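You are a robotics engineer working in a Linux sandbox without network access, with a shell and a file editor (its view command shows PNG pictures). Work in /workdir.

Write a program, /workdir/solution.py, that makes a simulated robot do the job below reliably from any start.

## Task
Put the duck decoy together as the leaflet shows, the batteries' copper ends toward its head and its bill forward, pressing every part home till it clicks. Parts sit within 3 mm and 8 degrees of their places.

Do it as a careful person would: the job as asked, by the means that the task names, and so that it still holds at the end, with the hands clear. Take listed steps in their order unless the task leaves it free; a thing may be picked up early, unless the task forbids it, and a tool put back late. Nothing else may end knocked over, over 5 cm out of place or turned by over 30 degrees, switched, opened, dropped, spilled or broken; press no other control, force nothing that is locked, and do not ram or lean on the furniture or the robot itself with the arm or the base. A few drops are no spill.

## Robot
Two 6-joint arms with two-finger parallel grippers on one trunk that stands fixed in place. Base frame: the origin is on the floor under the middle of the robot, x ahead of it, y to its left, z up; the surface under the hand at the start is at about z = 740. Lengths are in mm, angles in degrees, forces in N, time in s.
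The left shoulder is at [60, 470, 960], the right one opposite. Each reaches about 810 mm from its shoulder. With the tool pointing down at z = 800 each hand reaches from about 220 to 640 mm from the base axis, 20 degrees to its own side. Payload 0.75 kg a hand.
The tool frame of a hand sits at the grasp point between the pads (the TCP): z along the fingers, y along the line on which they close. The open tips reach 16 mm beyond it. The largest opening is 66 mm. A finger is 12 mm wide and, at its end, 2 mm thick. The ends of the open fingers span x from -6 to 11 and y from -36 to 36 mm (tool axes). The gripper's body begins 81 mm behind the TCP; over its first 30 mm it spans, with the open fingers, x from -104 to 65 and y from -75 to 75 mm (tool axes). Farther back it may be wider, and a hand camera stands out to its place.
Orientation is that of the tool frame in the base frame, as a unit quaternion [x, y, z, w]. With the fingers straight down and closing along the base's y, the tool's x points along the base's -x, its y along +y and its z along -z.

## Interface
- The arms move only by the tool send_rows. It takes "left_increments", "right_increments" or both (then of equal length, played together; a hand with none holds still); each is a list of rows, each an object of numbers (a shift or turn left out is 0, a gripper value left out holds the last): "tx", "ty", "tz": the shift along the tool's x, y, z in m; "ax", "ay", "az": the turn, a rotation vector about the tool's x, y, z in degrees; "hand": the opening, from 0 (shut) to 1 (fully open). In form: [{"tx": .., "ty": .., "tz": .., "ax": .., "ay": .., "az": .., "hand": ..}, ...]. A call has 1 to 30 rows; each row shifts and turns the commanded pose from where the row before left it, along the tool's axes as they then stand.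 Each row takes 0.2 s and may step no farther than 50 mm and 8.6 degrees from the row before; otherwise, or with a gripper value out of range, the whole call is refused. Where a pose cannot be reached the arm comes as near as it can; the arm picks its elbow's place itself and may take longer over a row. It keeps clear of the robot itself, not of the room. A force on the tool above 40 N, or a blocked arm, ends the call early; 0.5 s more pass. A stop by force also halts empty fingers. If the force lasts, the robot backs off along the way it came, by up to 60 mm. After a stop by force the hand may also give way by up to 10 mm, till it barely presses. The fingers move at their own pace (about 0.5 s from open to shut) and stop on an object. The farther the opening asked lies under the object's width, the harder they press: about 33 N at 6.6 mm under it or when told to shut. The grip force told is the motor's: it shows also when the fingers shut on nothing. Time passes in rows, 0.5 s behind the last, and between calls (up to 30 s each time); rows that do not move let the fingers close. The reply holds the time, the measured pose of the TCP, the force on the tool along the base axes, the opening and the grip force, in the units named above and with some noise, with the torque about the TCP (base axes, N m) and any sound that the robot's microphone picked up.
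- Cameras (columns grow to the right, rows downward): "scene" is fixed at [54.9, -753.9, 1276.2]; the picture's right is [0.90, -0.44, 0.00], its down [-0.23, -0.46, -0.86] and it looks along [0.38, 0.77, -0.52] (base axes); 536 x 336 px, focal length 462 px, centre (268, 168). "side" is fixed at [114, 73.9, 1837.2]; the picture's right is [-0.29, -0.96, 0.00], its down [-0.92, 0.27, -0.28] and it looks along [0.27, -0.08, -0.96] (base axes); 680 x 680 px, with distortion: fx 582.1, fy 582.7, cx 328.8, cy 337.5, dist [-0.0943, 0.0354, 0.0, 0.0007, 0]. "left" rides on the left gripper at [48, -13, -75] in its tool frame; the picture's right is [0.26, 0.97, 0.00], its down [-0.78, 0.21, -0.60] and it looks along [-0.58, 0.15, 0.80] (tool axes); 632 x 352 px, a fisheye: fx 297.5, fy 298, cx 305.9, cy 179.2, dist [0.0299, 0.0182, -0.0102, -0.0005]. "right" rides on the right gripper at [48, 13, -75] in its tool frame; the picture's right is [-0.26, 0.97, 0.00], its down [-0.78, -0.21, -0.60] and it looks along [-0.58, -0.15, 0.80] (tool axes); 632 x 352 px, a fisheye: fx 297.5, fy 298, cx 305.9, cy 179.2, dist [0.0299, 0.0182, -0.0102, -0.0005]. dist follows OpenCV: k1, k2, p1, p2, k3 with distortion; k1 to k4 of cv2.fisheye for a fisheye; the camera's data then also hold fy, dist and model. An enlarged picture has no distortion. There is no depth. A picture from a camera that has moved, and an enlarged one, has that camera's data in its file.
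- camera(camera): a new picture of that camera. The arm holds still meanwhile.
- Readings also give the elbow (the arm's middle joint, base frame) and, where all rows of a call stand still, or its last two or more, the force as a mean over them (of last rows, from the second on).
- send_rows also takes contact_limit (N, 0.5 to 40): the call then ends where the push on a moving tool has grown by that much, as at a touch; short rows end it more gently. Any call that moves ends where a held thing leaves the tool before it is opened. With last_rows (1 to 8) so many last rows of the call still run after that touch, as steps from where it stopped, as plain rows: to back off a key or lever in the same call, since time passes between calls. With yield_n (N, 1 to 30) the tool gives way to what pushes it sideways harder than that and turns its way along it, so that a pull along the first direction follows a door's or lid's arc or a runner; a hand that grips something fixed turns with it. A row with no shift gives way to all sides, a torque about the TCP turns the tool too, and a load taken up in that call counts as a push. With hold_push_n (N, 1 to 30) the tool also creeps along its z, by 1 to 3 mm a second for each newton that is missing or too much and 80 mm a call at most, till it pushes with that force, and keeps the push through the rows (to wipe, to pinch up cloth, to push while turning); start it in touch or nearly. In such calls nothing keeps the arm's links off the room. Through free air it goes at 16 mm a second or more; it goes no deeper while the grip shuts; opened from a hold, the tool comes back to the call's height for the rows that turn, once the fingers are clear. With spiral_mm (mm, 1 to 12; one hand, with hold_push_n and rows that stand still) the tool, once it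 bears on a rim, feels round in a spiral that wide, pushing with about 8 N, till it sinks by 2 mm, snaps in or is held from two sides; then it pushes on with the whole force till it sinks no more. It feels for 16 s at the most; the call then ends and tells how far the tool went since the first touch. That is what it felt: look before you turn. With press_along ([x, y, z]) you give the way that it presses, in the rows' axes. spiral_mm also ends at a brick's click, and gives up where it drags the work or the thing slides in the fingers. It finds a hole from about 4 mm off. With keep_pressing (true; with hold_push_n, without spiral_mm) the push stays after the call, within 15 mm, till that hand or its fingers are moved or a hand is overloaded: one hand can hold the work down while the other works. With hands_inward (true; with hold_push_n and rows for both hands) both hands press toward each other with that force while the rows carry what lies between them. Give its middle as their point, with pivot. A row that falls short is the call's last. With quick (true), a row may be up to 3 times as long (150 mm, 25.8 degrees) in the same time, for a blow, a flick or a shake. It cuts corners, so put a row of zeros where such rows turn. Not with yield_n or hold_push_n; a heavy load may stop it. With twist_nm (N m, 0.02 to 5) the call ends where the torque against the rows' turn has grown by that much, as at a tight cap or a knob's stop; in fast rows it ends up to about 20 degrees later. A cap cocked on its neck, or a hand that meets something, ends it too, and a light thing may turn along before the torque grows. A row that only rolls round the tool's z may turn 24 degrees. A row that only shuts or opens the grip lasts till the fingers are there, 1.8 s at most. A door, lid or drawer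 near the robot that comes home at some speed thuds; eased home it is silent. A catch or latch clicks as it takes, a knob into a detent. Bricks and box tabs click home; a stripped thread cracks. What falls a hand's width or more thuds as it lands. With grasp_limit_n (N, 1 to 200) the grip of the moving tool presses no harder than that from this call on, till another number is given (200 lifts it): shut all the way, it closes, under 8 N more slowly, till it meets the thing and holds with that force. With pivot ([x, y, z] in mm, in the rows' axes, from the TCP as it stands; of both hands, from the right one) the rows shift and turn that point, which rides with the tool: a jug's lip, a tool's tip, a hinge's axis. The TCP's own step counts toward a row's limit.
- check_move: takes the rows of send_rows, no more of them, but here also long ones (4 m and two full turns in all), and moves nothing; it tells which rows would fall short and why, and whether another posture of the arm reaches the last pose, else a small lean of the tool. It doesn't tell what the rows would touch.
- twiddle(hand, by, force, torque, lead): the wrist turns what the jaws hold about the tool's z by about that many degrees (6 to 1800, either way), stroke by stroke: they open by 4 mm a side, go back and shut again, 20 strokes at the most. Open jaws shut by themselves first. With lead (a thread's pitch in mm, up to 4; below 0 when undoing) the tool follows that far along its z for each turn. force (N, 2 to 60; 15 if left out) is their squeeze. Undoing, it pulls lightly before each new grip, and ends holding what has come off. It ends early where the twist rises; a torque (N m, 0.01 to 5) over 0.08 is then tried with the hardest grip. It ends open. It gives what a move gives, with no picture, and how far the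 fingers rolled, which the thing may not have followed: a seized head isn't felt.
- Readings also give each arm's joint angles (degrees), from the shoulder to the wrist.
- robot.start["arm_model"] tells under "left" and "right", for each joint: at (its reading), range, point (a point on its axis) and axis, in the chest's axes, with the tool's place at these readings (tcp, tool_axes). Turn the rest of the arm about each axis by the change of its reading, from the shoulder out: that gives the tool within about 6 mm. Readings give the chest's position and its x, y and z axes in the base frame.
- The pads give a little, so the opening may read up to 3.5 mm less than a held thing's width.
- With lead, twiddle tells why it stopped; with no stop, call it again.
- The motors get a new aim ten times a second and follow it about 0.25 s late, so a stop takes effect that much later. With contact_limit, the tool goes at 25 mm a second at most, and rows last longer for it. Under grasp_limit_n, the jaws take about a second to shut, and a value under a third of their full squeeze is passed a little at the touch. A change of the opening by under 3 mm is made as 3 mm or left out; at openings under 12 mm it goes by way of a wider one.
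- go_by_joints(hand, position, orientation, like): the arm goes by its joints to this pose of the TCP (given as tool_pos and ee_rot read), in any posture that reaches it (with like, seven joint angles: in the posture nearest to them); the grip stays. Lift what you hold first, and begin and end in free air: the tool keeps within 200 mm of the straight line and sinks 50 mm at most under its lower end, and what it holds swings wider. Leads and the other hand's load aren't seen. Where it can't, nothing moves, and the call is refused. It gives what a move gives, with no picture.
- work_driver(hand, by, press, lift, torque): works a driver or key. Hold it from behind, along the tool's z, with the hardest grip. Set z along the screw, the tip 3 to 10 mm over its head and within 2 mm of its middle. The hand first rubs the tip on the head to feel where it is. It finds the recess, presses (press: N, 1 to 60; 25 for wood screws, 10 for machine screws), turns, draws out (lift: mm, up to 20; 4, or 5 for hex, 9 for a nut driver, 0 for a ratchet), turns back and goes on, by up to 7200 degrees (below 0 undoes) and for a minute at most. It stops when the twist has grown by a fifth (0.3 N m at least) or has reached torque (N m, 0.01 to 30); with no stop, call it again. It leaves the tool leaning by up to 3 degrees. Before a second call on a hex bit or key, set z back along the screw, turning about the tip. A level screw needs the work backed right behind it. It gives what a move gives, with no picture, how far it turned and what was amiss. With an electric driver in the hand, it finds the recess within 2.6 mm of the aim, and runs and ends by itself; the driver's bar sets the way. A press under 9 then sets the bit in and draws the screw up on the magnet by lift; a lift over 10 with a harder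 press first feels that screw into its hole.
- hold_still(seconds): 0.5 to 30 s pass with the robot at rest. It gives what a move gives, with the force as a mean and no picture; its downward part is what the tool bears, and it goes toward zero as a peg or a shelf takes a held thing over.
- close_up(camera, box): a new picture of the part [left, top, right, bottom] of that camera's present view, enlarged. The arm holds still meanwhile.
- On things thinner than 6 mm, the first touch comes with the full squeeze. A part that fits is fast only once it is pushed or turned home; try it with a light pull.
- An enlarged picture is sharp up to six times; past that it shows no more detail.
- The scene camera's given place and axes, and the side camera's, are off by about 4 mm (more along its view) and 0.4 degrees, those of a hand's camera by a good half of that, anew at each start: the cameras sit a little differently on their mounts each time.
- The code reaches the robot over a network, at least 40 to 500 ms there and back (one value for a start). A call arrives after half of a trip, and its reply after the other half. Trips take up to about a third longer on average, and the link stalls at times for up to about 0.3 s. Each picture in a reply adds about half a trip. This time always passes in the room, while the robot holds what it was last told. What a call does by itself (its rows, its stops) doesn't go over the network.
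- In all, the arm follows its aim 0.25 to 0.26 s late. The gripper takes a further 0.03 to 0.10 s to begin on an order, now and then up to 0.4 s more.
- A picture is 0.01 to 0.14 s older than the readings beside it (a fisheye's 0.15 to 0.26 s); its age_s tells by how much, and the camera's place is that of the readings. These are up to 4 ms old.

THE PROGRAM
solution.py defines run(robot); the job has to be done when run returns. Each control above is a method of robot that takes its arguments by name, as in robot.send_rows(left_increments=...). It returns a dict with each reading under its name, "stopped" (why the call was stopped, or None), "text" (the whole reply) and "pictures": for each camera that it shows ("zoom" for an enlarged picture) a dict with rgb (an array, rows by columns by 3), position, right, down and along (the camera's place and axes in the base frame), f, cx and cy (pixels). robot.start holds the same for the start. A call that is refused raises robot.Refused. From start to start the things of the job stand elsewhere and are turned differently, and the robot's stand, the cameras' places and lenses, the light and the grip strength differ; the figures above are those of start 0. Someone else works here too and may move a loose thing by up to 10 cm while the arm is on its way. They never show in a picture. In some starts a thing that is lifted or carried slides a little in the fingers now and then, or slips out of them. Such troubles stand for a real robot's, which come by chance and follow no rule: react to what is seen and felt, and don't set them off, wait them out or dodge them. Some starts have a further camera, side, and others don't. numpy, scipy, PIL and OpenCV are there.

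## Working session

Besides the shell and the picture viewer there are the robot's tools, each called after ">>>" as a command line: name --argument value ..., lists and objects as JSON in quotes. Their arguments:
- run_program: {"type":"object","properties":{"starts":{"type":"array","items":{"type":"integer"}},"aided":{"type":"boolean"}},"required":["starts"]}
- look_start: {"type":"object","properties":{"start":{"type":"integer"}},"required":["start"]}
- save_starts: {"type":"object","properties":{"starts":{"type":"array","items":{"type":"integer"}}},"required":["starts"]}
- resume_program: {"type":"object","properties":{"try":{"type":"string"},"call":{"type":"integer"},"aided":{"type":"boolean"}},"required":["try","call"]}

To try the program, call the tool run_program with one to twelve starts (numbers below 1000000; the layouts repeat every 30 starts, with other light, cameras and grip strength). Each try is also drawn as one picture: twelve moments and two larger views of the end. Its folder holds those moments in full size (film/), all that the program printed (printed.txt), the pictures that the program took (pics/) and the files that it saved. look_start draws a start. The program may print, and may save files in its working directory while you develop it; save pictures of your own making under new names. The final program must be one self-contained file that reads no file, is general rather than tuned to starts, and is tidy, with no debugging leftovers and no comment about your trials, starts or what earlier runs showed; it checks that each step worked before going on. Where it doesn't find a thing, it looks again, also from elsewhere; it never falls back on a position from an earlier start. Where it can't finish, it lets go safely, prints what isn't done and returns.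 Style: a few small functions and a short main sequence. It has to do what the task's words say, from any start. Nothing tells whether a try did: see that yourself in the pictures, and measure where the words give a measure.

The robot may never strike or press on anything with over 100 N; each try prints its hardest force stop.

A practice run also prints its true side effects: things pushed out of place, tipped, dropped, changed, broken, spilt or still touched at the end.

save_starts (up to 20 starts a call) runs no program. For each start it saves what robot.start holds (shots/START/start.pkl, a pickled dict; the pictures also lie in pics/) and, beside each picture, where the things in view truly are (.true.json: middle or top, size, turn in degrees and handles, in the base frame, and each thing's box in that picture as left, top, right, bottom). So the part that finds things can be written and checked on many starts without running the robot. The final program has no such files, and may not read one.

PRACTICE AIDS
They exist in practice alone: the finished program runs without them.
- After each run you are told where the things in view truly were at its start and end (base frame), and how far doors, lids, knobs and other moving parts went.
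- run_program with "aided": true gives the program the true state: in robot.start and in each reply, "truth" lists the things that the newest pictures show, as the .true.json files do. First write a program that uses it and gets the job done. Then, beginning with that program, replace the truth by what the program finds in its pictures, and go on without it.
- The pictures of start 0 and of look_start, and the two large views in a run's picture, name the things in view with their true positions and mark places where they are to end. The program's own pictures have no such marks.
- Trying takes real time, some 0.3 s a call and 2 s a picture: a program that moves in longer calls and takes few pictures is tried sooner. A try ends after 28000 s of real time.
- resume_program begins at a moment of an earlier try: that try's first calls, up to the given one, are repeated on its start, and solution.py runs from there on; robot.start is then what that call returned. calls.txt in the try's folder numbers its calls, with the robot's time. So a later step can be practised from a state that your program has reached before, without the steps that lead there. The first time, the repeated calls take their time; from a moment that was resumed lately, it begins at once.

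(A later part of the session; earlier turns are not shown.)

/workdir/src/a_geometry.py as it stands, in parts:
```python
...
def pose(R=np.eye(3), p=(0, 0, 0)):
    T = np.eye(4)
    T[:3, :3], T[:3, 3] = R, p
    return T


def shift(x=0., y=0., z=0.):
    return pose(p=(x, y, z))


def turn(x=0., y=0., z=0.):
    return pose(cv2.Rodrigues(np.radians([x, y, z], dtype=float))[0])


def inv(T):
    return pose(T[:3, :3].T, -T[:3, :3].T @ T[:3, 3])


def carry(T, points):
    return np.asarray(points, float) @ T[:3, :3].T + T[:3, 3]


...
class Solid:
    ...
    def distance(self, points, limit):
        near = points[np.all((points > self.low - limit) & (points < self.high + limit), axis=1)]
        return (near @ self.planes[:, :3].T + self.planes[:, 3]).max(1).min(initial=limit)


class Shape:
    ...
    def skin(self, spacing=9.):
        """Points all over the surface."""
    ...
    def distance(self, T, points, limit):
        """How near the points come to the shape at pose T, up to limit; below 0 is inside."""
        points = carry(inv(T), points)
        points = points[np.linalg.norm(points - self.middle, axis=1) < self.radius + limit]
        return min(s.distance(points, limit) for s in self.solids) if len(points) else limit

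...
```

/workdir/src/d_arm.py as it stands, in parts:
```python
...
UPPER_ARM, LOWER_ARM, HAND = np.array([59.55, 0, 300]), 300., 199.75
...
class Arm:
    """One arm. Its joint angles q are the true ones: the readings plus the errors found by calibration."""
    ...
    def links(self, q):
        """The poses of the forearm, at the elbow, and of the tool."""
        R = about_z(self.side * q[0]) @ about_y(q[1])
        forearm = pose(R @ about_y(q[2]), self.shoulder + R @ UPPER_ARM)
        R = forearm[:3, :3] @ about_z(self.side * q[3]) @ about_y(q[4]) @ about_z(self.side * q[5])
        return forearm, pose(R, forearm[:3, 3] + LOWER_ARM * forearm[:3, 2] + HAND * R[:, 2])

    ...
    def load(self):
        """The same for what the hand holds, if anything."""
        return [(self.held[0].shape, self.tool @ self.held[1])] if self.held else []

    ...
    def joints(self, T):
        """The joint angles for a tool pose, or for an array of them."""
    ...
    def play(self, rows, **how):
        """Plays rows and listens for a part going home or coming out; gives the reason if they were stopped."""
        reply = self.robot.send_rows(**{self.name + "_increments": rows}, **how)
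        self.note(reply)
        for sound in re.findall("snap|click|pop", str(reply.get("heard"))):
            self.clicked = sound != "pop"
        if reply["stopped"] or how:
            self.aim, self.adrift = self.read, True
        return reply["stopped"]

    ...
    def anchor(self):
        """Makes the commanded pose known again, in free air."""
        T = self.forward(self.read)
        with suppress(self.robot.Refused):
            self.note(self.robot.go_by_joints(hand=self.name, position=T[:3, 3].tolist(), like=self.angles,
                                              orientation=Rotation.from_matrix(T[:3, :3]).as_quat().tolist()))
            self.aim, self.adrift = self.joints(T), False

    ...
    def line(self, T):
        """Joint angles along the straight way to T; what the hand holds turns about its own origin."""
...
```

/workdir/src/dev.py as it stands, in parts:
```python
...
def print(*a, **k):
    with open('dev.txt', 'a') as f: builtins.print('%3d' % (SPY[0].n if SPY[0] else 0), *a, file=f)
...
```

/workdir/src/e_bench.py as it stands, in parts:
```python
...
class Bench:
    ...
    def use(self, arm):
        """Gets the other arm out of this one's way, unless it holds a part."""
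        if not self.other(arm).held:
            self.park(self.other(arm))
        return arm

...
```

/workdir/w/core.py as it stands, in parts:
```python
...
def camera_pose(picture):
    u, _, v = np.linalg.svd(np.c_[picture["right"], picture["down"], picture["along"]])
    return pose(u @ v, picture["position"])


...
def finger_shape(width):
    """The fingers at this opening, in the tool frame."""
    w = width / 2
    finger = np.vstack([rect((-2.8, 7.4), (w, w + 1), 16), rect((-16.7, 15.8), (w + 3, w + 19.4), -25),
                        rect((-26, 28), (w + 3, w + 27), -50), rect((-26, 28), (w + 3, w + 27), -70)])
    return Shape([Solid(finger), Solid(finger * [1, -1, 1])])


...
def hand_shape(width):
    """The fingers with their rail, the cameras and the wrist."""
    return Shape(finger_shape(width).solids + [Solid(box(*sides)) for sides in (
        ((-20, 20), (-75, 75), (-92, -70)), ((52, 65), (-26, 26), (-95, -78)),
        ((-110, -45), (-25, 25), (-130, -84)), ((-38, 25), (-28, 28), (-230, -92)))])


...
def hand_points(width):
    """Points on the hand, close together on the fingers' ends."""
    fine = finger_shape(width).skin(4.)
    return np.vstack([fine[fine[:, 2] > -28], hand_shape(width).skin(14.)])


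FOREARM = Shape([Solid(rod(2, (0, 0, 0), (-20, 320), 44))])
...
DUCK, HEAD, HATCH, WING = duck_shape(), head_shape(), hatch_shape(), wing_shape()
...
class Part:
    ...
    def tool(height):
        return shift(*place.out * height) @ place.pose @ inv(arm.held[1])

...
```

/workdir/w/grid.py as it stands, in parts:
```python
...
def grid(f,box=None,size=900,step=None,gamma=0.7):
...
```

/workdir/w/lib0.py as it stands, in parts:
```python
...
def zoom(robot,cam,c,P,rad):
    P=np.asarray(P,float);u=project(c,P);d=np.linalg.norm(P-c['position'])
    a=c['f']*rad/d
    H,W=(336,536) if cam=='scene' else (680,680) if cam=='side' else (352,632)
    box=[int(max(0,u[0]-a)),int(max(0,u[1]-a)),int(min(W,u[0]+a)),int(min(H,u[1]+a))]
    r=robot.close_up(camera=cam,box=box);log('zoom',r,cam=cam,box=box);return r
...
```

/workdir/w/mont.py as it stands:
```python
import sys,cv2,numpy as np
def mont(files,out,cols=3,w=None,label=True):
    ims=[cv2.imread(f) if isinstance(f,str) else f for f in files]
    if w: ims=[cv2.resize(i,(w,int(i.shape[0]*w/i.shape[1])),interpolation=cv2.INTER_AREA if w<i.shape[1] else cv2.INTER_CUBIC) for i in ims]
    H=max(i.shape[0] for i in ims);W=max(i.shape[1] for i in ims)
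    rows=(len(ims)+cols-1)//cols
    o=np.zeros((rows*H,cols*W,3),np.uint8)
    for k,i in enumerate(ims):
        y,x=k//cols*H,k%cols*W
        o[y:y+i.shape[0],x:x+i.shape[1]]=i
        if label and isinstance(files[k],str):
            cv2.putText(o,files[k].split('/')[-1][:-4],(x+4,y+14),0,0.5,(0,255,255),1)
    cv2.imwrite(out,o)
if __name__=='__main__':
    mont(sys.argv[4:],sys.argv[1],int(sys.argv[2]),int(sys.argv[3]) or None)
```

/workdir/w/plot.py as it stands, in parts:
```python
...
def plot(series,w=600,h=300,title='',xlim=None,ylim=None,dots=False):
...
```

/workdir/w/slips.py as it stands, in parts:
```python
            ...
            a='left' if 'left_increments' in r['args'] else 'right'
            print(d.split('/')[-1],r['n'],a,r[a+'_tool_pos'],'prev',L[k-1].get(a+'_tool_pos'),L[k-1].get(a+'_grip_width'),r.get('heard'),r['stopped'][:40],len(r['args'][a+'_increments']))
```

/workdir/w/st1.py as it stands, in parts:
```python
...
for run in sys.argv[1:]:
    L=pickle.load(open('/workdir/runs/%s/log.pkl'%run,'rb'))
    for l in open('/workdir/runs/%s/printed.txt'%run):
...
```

```bash
cd /workdir/w; cat > t21.py <<'E'
from dv import *
import sys,matplotlib; matplotlib.use('Agg'); import matplotlib.pyplot as P
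runs=sys.argv[1:];fig,ax=P.subplots(len(runs)*2,3,figsize=(16,4*len(runs)))
for i,run in enumerate(runs):
    L=pickle.load(open('/workdir/runs/%s/log.pkl'%run,'rb'))
    for h,name in enumerate(('right','left')):
        a=Arm(R,name);C=None;out=[];last=None;anch=[]
        for d in L:
            if name+'_tool_pos' not in d: continue
            T=pose(Rotation.from_quat(d[name+'_ee_rot']).as_matrix(),d[name+'_tool_pos']);q=a.joints(T)
            k=d['args']
            if d['call']=='go_by_joints' and k['hand']==name: C=pose(Rotation.from_quat(k['orientation']).as_matrix(),k['position']);anch.append(d['n'])
            elif d['call']=='send_rows' and name+'_increments' in k and C is not None:
                if d['stopped'] or len(k)>1: C=None
                else:
                    Cs=[C]
                    for r in k[name+'_increments']: C=C@shift(*[r.get(x,0)*1000 for x in('tx','ty','tz')])@turn(*[r.get(x,0) for x in('ax','ay','az')]);Cs.append(C)
                    c=a.joints(C);m=c-a.joints(Cs[max(len(Cs)-3,0)])
                    if np.linalg.norm(d[name+'_force'])<9 and np.abs(q-last).max()>1.5:
                        elbow,wrist=carry(a.links(q)[0],[(0,0,0),(0,0,LOWER_ARM)])-a.shoulder;load=(np.hypot(*elbow[:2])*.6+np.hypot(*wrist[:2]))/72
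                        sag,fr=np.array([[0,.2+.16*load,.25,0,0,0],[.15,.2+.12*load,.38,.15,.2,.15]])
                        out.append(np.r_[d['n'],q-c-sag,np.sign(m)*(np.abs(q-last)>.5)*(np.abs(m)>.3),fr])
            last=q
        o=np.array(out)
        for j in range(3):
            x=ax[2*i+h,j]
            for s,col in((1,'r'),(-1,'b')):
                w=o[:,7+j]==s;x.plot(o[w,0],o[w,1+j]+s*o[w,13+j],col+'.')
            for n in anch: x.axvline(n,c='g',lw=.5)
            x.set_ylim(-1.2,1.2);x.grid();x.set_title('%s %s j%d'%(run,name,j+1),fontsize=8)
P.tight_layout();P.savefig('a.png',dpi=80)
E
python3 t21.py 028_start17 028_start6 028_start0
```

```text
Traceback (most recent call last):
  File "/workdir/w/t21.py", line 2, in <module>
    import sys,matplotlib; matplotlib.use('Agg'); import matplotlib.pyplot as P
    ^^^^^^^^^^^^^^^^^^^^^
ModuleNotFoundError: No module named 'matplotlib'
```

View /workdir/w/a.png

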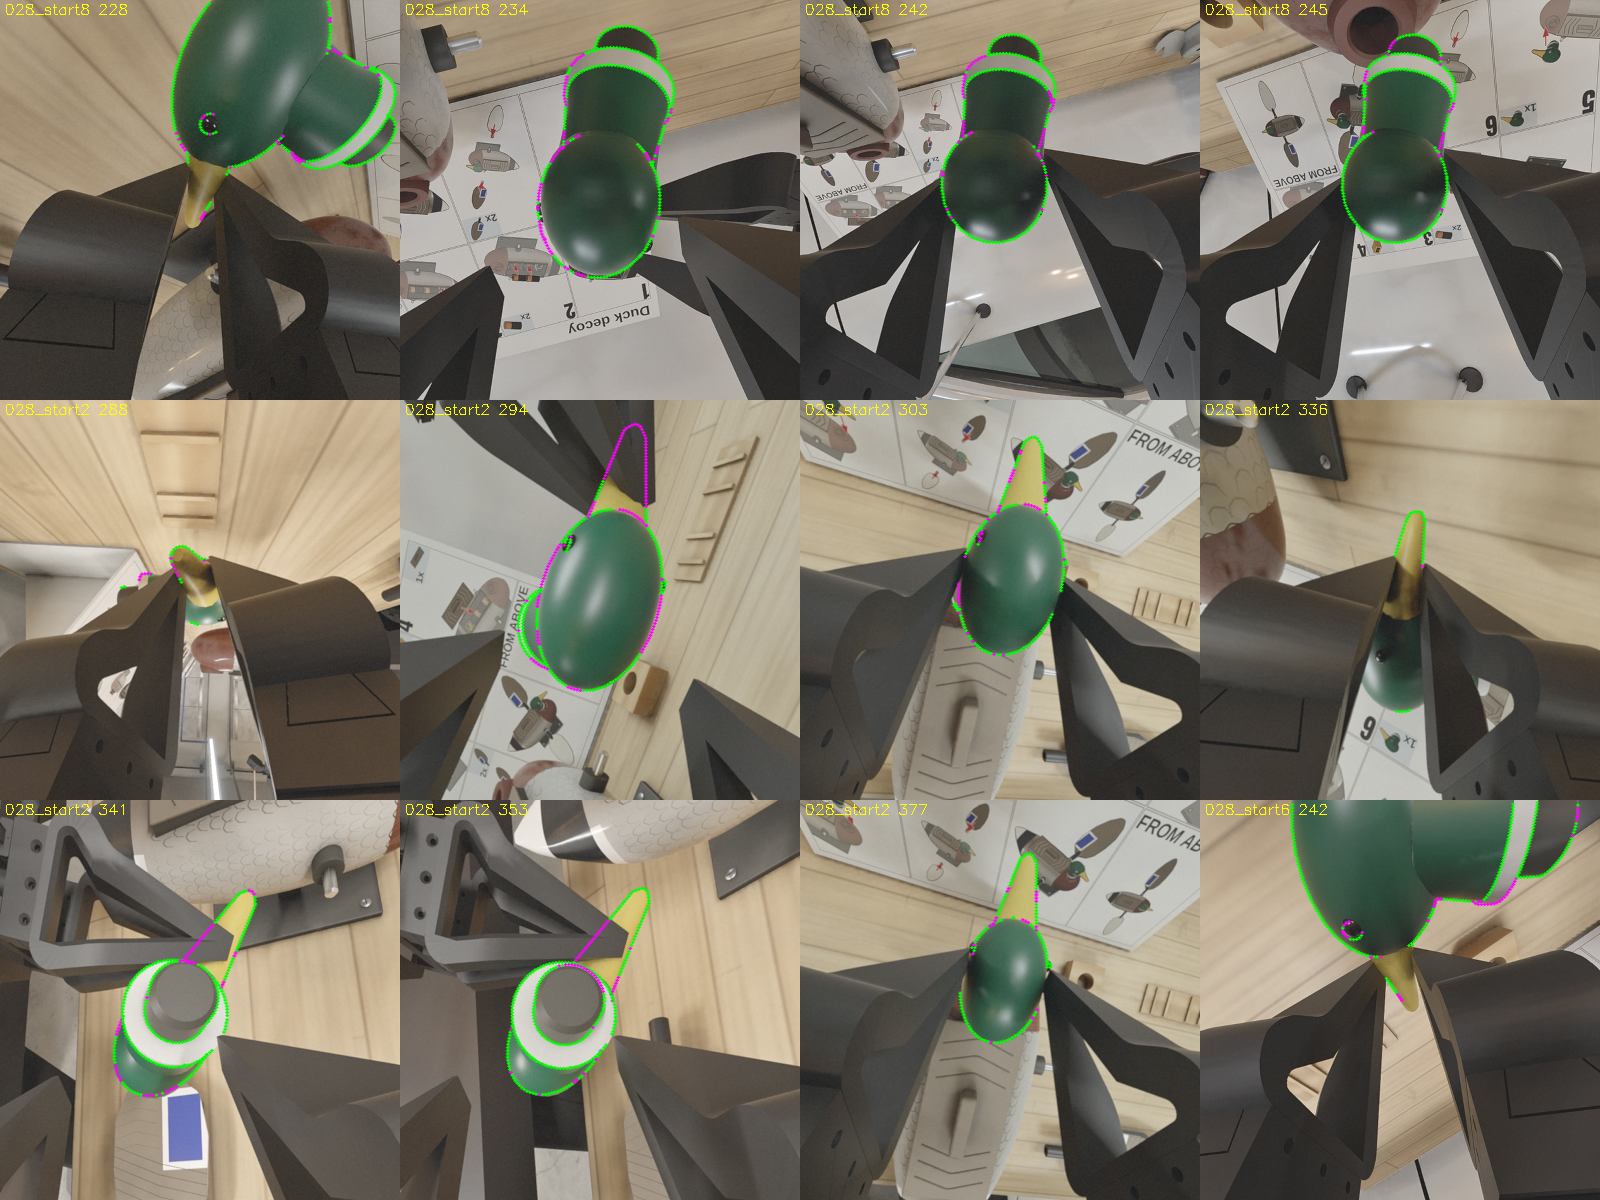

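```bash
cd /workdir/w; python3 - <<'E'
s=open('t21.py').read()
s=s.replace("import sys,matplotlib; matplotlib.use('Agg'); import matplotlib.pyplot as P","import sys")
s=s.replace("fig,ax=P.subplots(len(runs)*2,3,figsize=(16,4*len(runs)))","im=np.full((len(runs)*2*130,1260,3),255,np.uint8)")
i=s.index("            x=ax[")
s=s[:i]+'''            x0,y0=j*420,(2*i+h)*130+65
            for g in(-1,-.5,0,.5,1): cv2.line(im,(x0,int(y0-g*55)),(x0+400,int(y0-g*55)),(0,0,0) if g==0 else (210,210,210))
            for n in anch: cv2.line(im,(x0+n,y0-55),(x0+n,y0+55),(0,180,0))
            for s,col in((1,(0,0,255)),(-1,(255,0,0))):
                for r in o[o[:,7+j]==s]: cv2.circle(im,(x0+int(r[0]),int(y0-55*(r[1+j]+s*r[13+j]))),2,col,-1)
            cv2.putText(im,'%s %s j%d'%(run,name,j+1),(x0+4,y0-45),0,.4,(0,0,0))
cv2.imwrite('a.png',im)
'''
open('t21.py','w').write(s)
E
python3 t21.py 028_start17 028_start6 028_start0 && echo ok
```

```text
ok
```

View /workdir/w/a.png

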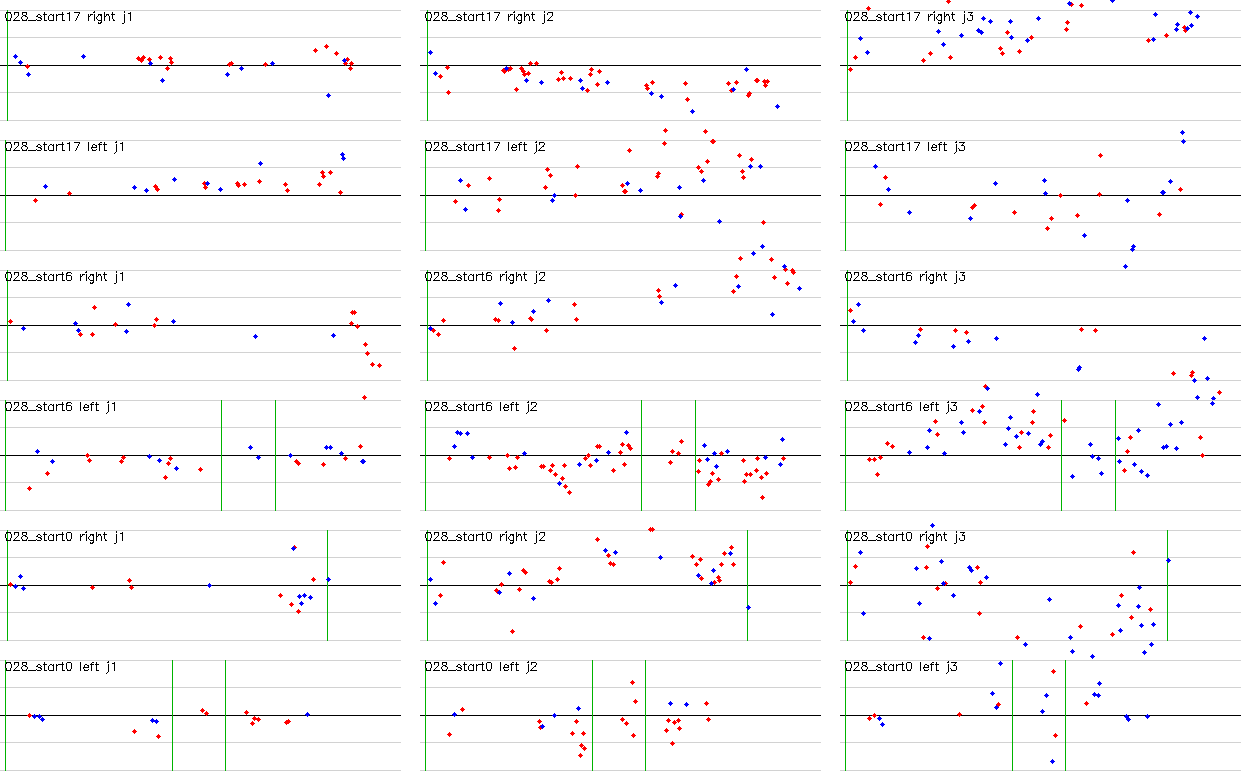

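```bash
cd /workdir/w; cat > t22.py <<'E'
from dv import *
import sys
def test(f):
  res=[]
  for run in ('028_start17','028_start6','028_start0'):
    L=pickle.load(open('/workdir/runs/%s/log.pkl'%run,'rb'))
    for h,name in enumerate(('right','left')):
        a=Arm(R,name);C=None;out=[]
        for d in L:
            if name+'_tool_pos' not in d: continue
            T=pose(Rotation.from_quat(d[name+'_ee_rot']).as_matrix(),d[name+'_tool_pos']);k=d['args']
            if d['call']=='go_by_joints' and k['hand']==name: C=pose(Rotation.from_quat(k['orientation']).as_matrix(),k['position'])
            elif d['call']=='send_rows' and name+'_increments' in k and C is not None:
                if d['stopped'] or len(k)>1: C=None
                else:
                    for r in k[name+'_increments']: C=f(C,np.array([r.get(x,0) for x in('tx','ty','tz')]),np.array([r.get(x,0) for x in('ax','ay','az')]))
                    out.append(a.joints(T)-a.joints(C))
        res.append(np.std(out,0))
  return np.mean(res,0)
print('plain',test(lambda C,t,a:C@shift(*t*1000)@turn(*a)))
for n in(3,4,5): print('t',n,test(lambda C,t,a:C@shift(*t.round(n)*1000)@turn(*a)))
for n in(1,2,3): print('a',n,test(lambda C,t,a:C@shift(*t*1000)@turn(*a.round(n))))
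E
python3 t22.py; python3 - <<'E'
import pickle
L=pickle.load(open('/workdir/runs/028_start17/log.pkl','rb'))
print([d['text'][:600] for d in L if d['call']=='go_by_joints'][:1])
import re,collections
print(collections.Counter(re.sub(r'[\d.]+','#',l.split(':')[0])[:70] for d in L for l in d['text'].split('\n')).most_common())
E
```

```text
plain [0.36 1.08 0.63 0.51 0.41 0.43]
t 3 [0.77 1.54 1.72 0.95 1.32 1.31]
t 4 [0.34 1.07 0.56 0.51 0.38 0.38]
t 5 [0.36 1.08 0.63 0.52 0.41 0.43]
a 1 [0.57 1.38 1.27 1.11 0.94 1.03]
a 2 [0.37 1.08 0.64 0.5  0.41 0.42]
a 3 [0.36 1.08 0.63 0.51 0.41 0.43]
['time_s: 7.7\nleft_tool_pos: [289.3, 25.1, 1032.8]\nleft_ee_rot: [0.0, 1.0, 0.01, -0.005]\nleft_force: [-1.4, 0.7, 1.0]\nleft_torque: [-0.02, -0.02, -0.02]\nleft_grip_width: 66.0\nleft_grip_force: 0.1\nleft_joint angles: [62.8, 32.0, 0.0, 48.5, 0.0, 100.9, 62.7]\nleft_elbow: [156.0, 284.0, 1183.0]\nright_tool_pos: [298.8, -292.8, 1109.8]\nright_ee_rot: [-0.001, 1.0, -0.003, -0.003]\nright_force: [-0.4, 0.8, -0.3]\nright_torque: [-0.01, -0.04, -0.01]\nright_grip_width: 66.0\nright_grip_force: 0.0\nright_joint angles: [36.6, -10.7, 0.0, 92.3, 0.0, 99.0, 36.5]\nright_elbow: [61.9, -467.8, 1265.9]\nchest position: ']
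[('time_s', 280), ('left_tool_pos', 280), ('left_ee_rot', 280), ('left_force', 280), ('left_torque', 280), ('left_grip_width', 280), ('left_grip_force', 280), ('left_joint angles', 280), ('left_elbow', 280), ('right_tool_pos', 280), ('right_ee_rot', 280), ('right_force', 280), ('right_torque', 280), ('right_grip_width', 280), ('right_grip_force', 280), ('right_joint angles', 280), ('right_elbow', 280), ('chest position', 280), ('chest axes', 280), ("right joints allow a turn about the tool's z of", 154), ("left joints allow a turn about the tool's z of", 122), ('left_mean force', 102), ('right_mean force', 102), ('# times; it has an f, cx and cy of its own', 77), ('heard', 7), ('taken', 2)]
```

```bash
cd /workdir/w; sed -i 's/C=C@shift(\*\[r.get(x,0)\*1000 for x in(.tx.,.ty.,.tz.)\])@turn(\*\[r.get(x,0) for x in(.ax.,.ay.,.az.)\])/C=C@shift(*[round(r.get(x,0),4)*1000 for x in("tx","ty","tz")])@turn(*[round(r.get(x,0),2) for x in("ax","ay","az")])/' t21.py; grep -c 'round(r' t21.py; python3 t21.py 028_start17 028_start6 028_start0 && echo ok; sed -i '/^print(.plain/,$d' t22.py; cat >> t22.py <<'E'
for n in(1,2,3,4): print('t4 a',n,test(lambda C,t,a:C@shift(*t.round(4)*1000)@turn(*a.round(n))))
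E
python3 t22.py
```

```text
1
ok
t4 a 1 [0.55 1.35 1.17 1.1  0.91 0.99]
t4 a 2 [0.35 1.07 0.55 0.49 0.38 0.37]
t4 a 3 [0.34 1.07 0.56 0.51 0.38 0.38]
t4 a 4 [0.34 1.07 0.56 0.51 0.38 0.38]
```

View /workdir/w/a.png

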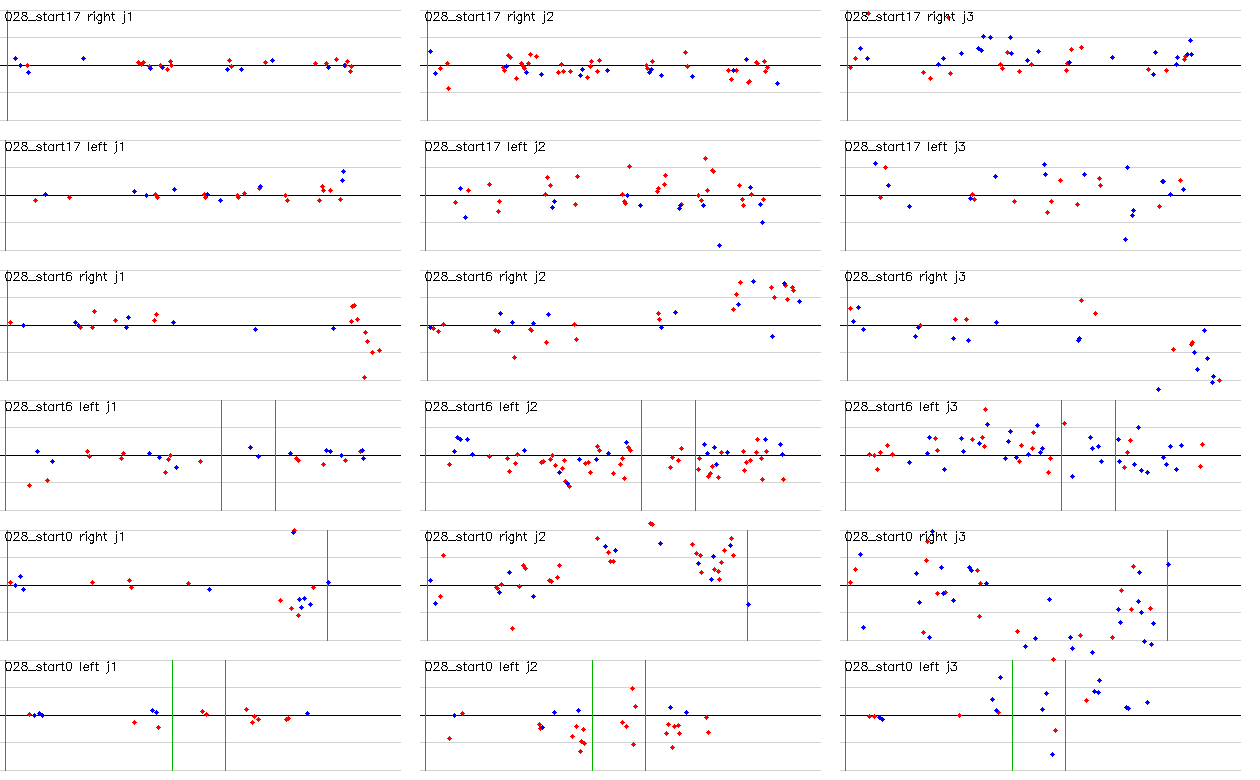

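```bash
cd /workdir/w; python3 - <<'E'
from dv import *
from mont import mont
F=sorted(glob.glob('/workdir/runs/028_start5/pics/*zoom.png'));print([f.split('/')[-1][:3] for f in F][24:40])
D=pickle.load(open('/workdir/runs/028_start5/s0.pkl','rb'));print(D['duck'][:3,3])
for f in F:
    j=json.load(open(f[:-3]+'json'))
    if np.linalg.norm(np.array(j['position'])-[359,-136,751])<200: print(f,j['position'],j['along'])
E
```

```text
['093', '097', '102', '109', '112', '115', '125', '129', '132', '140', '145', '148', '159', '164', '182', '200']
[376.9  -54.44 865.77]
/workdir/runs/028_start5/pics/097_zoom.png [311.1, -159.6, 895.7] [0.2212, -0.5662, -0.794]
/workdir/runs/028_start5/pics/102_zoom.png [314.9, -162.9, 896.0] [0.2023, -0.5582, -0.8046]
/workdir/runs/028_start5/pics/115_zoom.png [452.0, -237.0, 825.3] [-0.6704, 0.7305, -0.1304]
/workdir/runs/028_start5/pics/125_zoom.png [449.0, -242.4, 817.1] [-0.6481, 0.7544, -0.1038]
```

```bash
cd /workdir/w; python3 - <<'E'
from dv import *
from mont import mont
mont([cv2.resize(cv2.imread('/workdir/runs/028_start5/pics/%s_zoom.png'%n),None,fx=.6,fy=.6) for n in('112','115','125')],'a.png',3)
D=pickle.load(open('/workdir/runs/028_start5/s0.pkl','rb'));a=Arm(R,'right');a.error=D['arms'][0]['error']
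j=json.load(open('/workdir/runs/028_start5/pics/115_zoom.json'));print(j)
E
```

```text
{'position': [452.0, -237.0, 825.3], 'right': [-0.7388, -0.6736, 0.0246], 'down': [-0.0698, 0.1127, 0.9912], 'along': [-0.6704, 0.7305, -0.1304], 'f': 831.6, 'cx': 311.9, 'cy': 619.0, 'age_s': 0.202}
```

View /workdir/w/a.png

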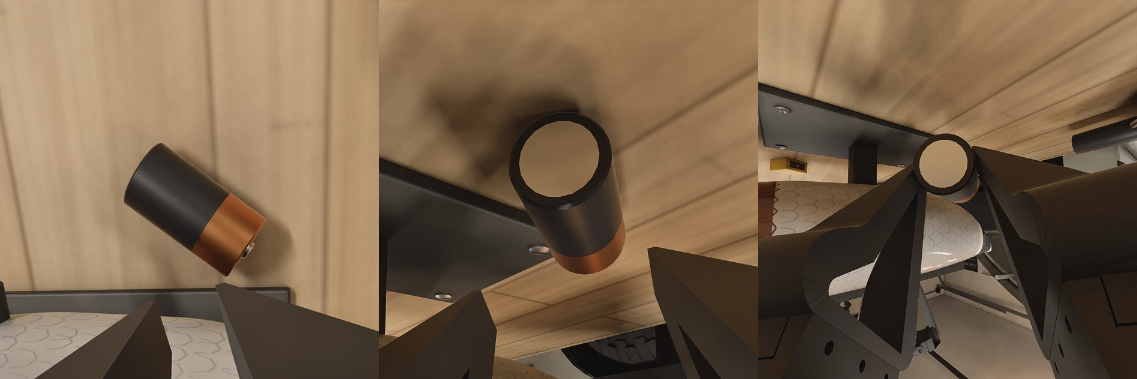

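```bash
cd /workdir/w; python3 - <<'E'
from dv import *
D=pickle.load(open('/workdir/runs/028_start5/s0.pkl','rb'));a=Arm(R,'right');a.error=D['arms'][0]['error']
j=json.load(open('/workdir/runs/028_start5/pics/115_zoom.json'))
a.read=a.joints(camera_pose(j)@inv(a.mount));T=shift(9.7,-10.3,6.3)@a.tool@shift(z=42+1)
print(T.round(2))
duck=D['duck'];P=carry(duck,DUCK.skin(4.));X=carry(inv(T),P);H=hand_shape(34)
d=np.array([min(s.distance(x[None],60) for s in H.solids) for x in X[::1]])
for k in np.argsort(d)[:400:25]: print(d[k].round(1),X[k],P[k]-duck[:3,3])
print(a.joints(T), a.links(a.joints(T))[0][:3,3])
for p in D['parts']: print(p['place'][0][:3,3], carry(inv(T),p['place'][0][:3,3]))
E
```

```text
[[   0.64   -0.6    -0.48  382.97]
 [  -0.35   -0.79    0.51 -159.15]
 [  -0.69   -0.15   -0.71  782.38]
 [   0.      0.      0.      1.  ]]
-2.9 [-17.49 -37.5  -38.64] [ 36.09 -88.76 -38.12]
5.4 [-21.19 -43.86 -31.04] [ 33.85 -78.59 -40.  ]
12.9 [-16.71 -49.21 -22.78] [ 35.9  -71.76 -48.13]
16.7 [-17.42 -57.02 -35.32] [ 46.21 -71.74 -37.5 ]
20.8 [-27.85 -60.22 -31.94] [ 39.83 -63.85 -32.27]
22.5 [-21.06 -97.45 -47.65] [ 74.05 -44.96 -20.  ]
23.7 [-30.36 -57.3  -13.66] [ 27.62 -55.97 -44.  ]
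24.7 [-31.06 -63.31 -28.58] [ 38.01 -58.59 -31.98]
25.5 [-29.7  -64.36 -29.26] [ 39.82 -58.59 -32.27]
26.2 [-33.21 -64.17 -26.23] [ 36.01 -55.96 -32.04]
27.2 [-47.19 -99.68 -48.74] [ 59.26 -34.6   -0.96]
27.9 [   4.72 -101.23  -42.08] [ 90.06 -48.19 -41.06]
28.6 [-22.05 -67.36 -28.62] [ 46.19 -58.58 -37.5 ]
29.1 [ -5.44 -92.99 -40.86] [ 78.06 -50.49 -36.22]
29.6 [-36.99 -40.74   1.62] [  6.07 -58.89 -52.88]
30.2 [-33.96 -40.41  10.15] [  3.67 -55.87 -61.08]
[  26.49   44.49   89.36   45.66   69.91 -145.49] [ 286.19 -357.29 1132.29]
[ 370.83 -270.79  751.84] [ 52.36  99.75 -29.2 ]
[ 549.78 -345.29  752.32] [ 192.29   51.15 -154.23]
[442.6   57.61 746.68] [ -13.51 -200.57  106.78]
[518.23 313.21 744.3 ] [ -53.29 -446.4   201.87]
[ 369.71 -434.41  757.64] [ 105.05  228.15 -116.05]
[265.24  78.15 751.8 ] [-137.34 -111.37  199.6 ]
[ 269.14 -188.41  752.78] [-42.04  95.69  61.36]
```

```bash
cd /workdir/w; export OMP_NUM_THREADS=1 OPENBLAS_NUM_THREADS=1; python3 - <<'E'
from core import *
for s in(4,7,8,14): 
    f=finger_shape(34).skin(float(s));print(s,len(f),(f[:,2]>-28).sum())
print(len(hand_points(34)),len(hand_shape(34).skin(14.)),len(FOREARM.skin(22.)))
E
cat lay.py; time python3 lay.py 5 9
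```

```text
4 1414 426
7 460 152
8 350 90
14 106 36
904 478 232
from dv import *
import time,sys
def truth(s):
    seen={}
    for g in sorted(glob.glob(f'/workdir/shots/{s}/**/*.true.json',recursive=True)):
        J=json.load(open(g));J=J if isinstance(J,list) else J.get('things',J)
        for t in J:
            c=t.get('centre') or t.get('middle');seen[(t['name'],tuple(c))]=dict(t,c=np.array(c,float))
    return list(seen.values())
def bench(s,flip=1,hflip=1):
    b=Bench(R,[]);Tr=truth(s);get=lambda k:[t for t in Tr if k in t['name']]
    W=sorted(get('decoy wing'),key=lambda t:-t['c'][1]);b.duck=shift(W[0]['c'][0]+106,W[0]['c'][1]-245,866)
    b.parts=[battery(40),battery(-11.8),receiver(),hatch(),head(),wing(1),wing(-1)]
    P=[shift(*t['c'])@turn(z=t['yaw']) for t in get('decoy battery')]
    t=get('receiver')[0];P.append(shift(*t['c'])@turn(z=t['yaw'])@turn(y=90*flip))
    t=get('hatch')[0];P.append(shift(*t['c'][:2],747)@turn(z=t['yaw']))
    t=get('duck head')[0];P.append(shift(*t['c'])@turn(z=t['yaw'])@turn(x=t['tilt']*hflip)@shift(*-HEAD.middle));P[-1][2,3]+=max(0,740-carry(P[-1],HEAD.points)[:,2].min())
    P+=[shift(*W[0]['c'])@shift(y=-110),shift(*W[1]['c'])@shift(y=110)@turn(z=180)]
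    for p,T in zip(b.parts,P): p.place=Place(T)
    t=(get('duck decoy leaflet')+[dict(c=b.duck[:3,3]+[290,20,0],yaw=-88)])[0];b.leaflet=shift(*t['c'][:2],740)@turn(z=t['yaw']+90)@shift(x=-96.5)
    for f in sorted(glob.glob(f'/workdir/runs/*_start{s}/s0.pkl'))[-1:]:
        D=pickle.load(open(f,'rb'))
        if D['leaflet'] is not None: b.leaflet=b.duck@inv(D['duck'])@D['leaflet']
    return b
def kind(b,p): return 'seat' if p.clear and not p.toll else 'hole' if p.clear else 'table'
if __name__=='__main__':
  for s in map(int,sys.argv[1:]):
    b=bench(s%30,*[(1,1),(-1,-1)][s//30]);out=[]
    for p in b.parts:
        t=time.time()
        try: st=plan(b,p) or plan(b,p,1);o='%s %.0f '%(p.name[:4],b.cost)+''.join(x.arm.name[0].upper()+str(x.grasp.width) for x in st[:-1])+'/%d'%b.tries
        except Trouble as e: o=p.name[:4]+' NONE'
        out.append('%-27s'%(o+' %.0fs'%(time.time()-t)));p.place=seat_of(b,p)
    print(s,''.join(out),flush=True)
5 batt 7 R26/0 1s            batt 6 R26/0 1s            rece 33 L25R26/3360 3s     hatc 2 L47/0 1s            head 17 R17L35/195 1s      wing 2 L15/0 1s            wing 29 R15L4R15/356 1s    
9 batt 20 R50L26/204 2s      batt 21 R50L26/68 1s       rece 34 L26R14L26/1920 3s  hatc 2 L47/0 0s            head 15 R17L41/195 1s      wing 2 L15/0 1s            wing 29 R15L4R15/11926 4s  
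real	0m20.536s
user	0m20.396s
sys	0m0.096s
```

```bash
cd /workdir/w; python3 - <<'E'
import pickle,numpy as np,collections
np.set_printoptions(precision=1,suppress=True)
out=collections.defaultdict(list)
for run in (0,2,6,8,11,12,17):
    L=[d for d in pickle.load(open('/workdir/runs/028_start%d/log.pkl'%run,'rb')) if 'left_tool_pos' in d]
    for a,b,c in zip(L,L[1:],L[2:]):
        k=b['args'];act=k.get('hand') or ('left' if 'left_increments' in k else 'right');idle='left' if act=='right' else 'right'
        kind=b['call'] if b['call']!='send_rows' else 'feel' if len(k)>1 else 'stopped' if b['stopped'] else 'plain'
        out[kind].append(np.r_[np.subtract(b[idle+'_tool_pos'],a[idle+'_tool_pos']),np.subtract(b[act+'_tool_pos'],a[act+'_tool_pos']),b['time_s']-a['time_s']])
for k,v in out.items():
    v=np.array(v);print(k,len(v),'mean',v.mean(0),'max',np.abs(v).max(0))
print(np.array(out['go_by_joints'])[:12])
E
```

```text
hold_still 7 mean [ 0.1 -0.   0.   0.   0.   0.   2.5] max [0.1 0.1 0.3 0.1 0.1 0.2 3. ]
go_by_joints 41 mean [-0.  -0.  -0.  -0.1 -0.  -2.4  1.5] max [0.2 0.1 0.2 1.  1.4 6.2 8.8]
plain 2114 mean [-0.1 -0.   0.   0.3  1.  -0.2  3.2] max [  2.6   2.6   5.6 359.1 704.1 386.8  27. ]
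feel 25 mean [-0.1 -0.   0.3  0.   0.8 -4.9  7.4] max [ 0.5  0.3  1.3 10.8 15.1 13.  17.8]
stopped 3 mean [ 0.  -0.   0.  -0.3 -1.3 40.2  2.2] max [ 0.   0.1  0.1  2.6  6.1 60.7  3. ]
[[ 0.  -0.1  0.   0.5 -0.2 -2.4  1.3]
 [-0.1 -0.1 -0.1 -0.1  0.3 -0.3  0.9]
 [ 0.   0.   0.  -0.3  0.6 -2.2  1.4]
 [ 0.   0.   0.  -0.7  0.5 -3.9  1. ]
 [ 0.   0.  -0.1 -0.8 -0.6 -1.8  2.8]
 [ 0.  -0.1  0.   0.2 -0.1 -1.   1. ]
 [-0.1  0.  -0.2  0.1  0.3 -1.3  0.8]
 [ 0.   0.  -0.1 -0.1 -0.5 -1.8  1.1]
 [ 0.   0.   0.   0.  -0.1 -2.9  0.8]
 [ 0.   0.   0.   0.1  0.1 -2.5  1. ]
 [ 0.   0.   0.  -0.2 -0.4 -3.1  1. ]
 [ 0.   0.   0.  -0.5  1.4 -1.   6.3]]
```

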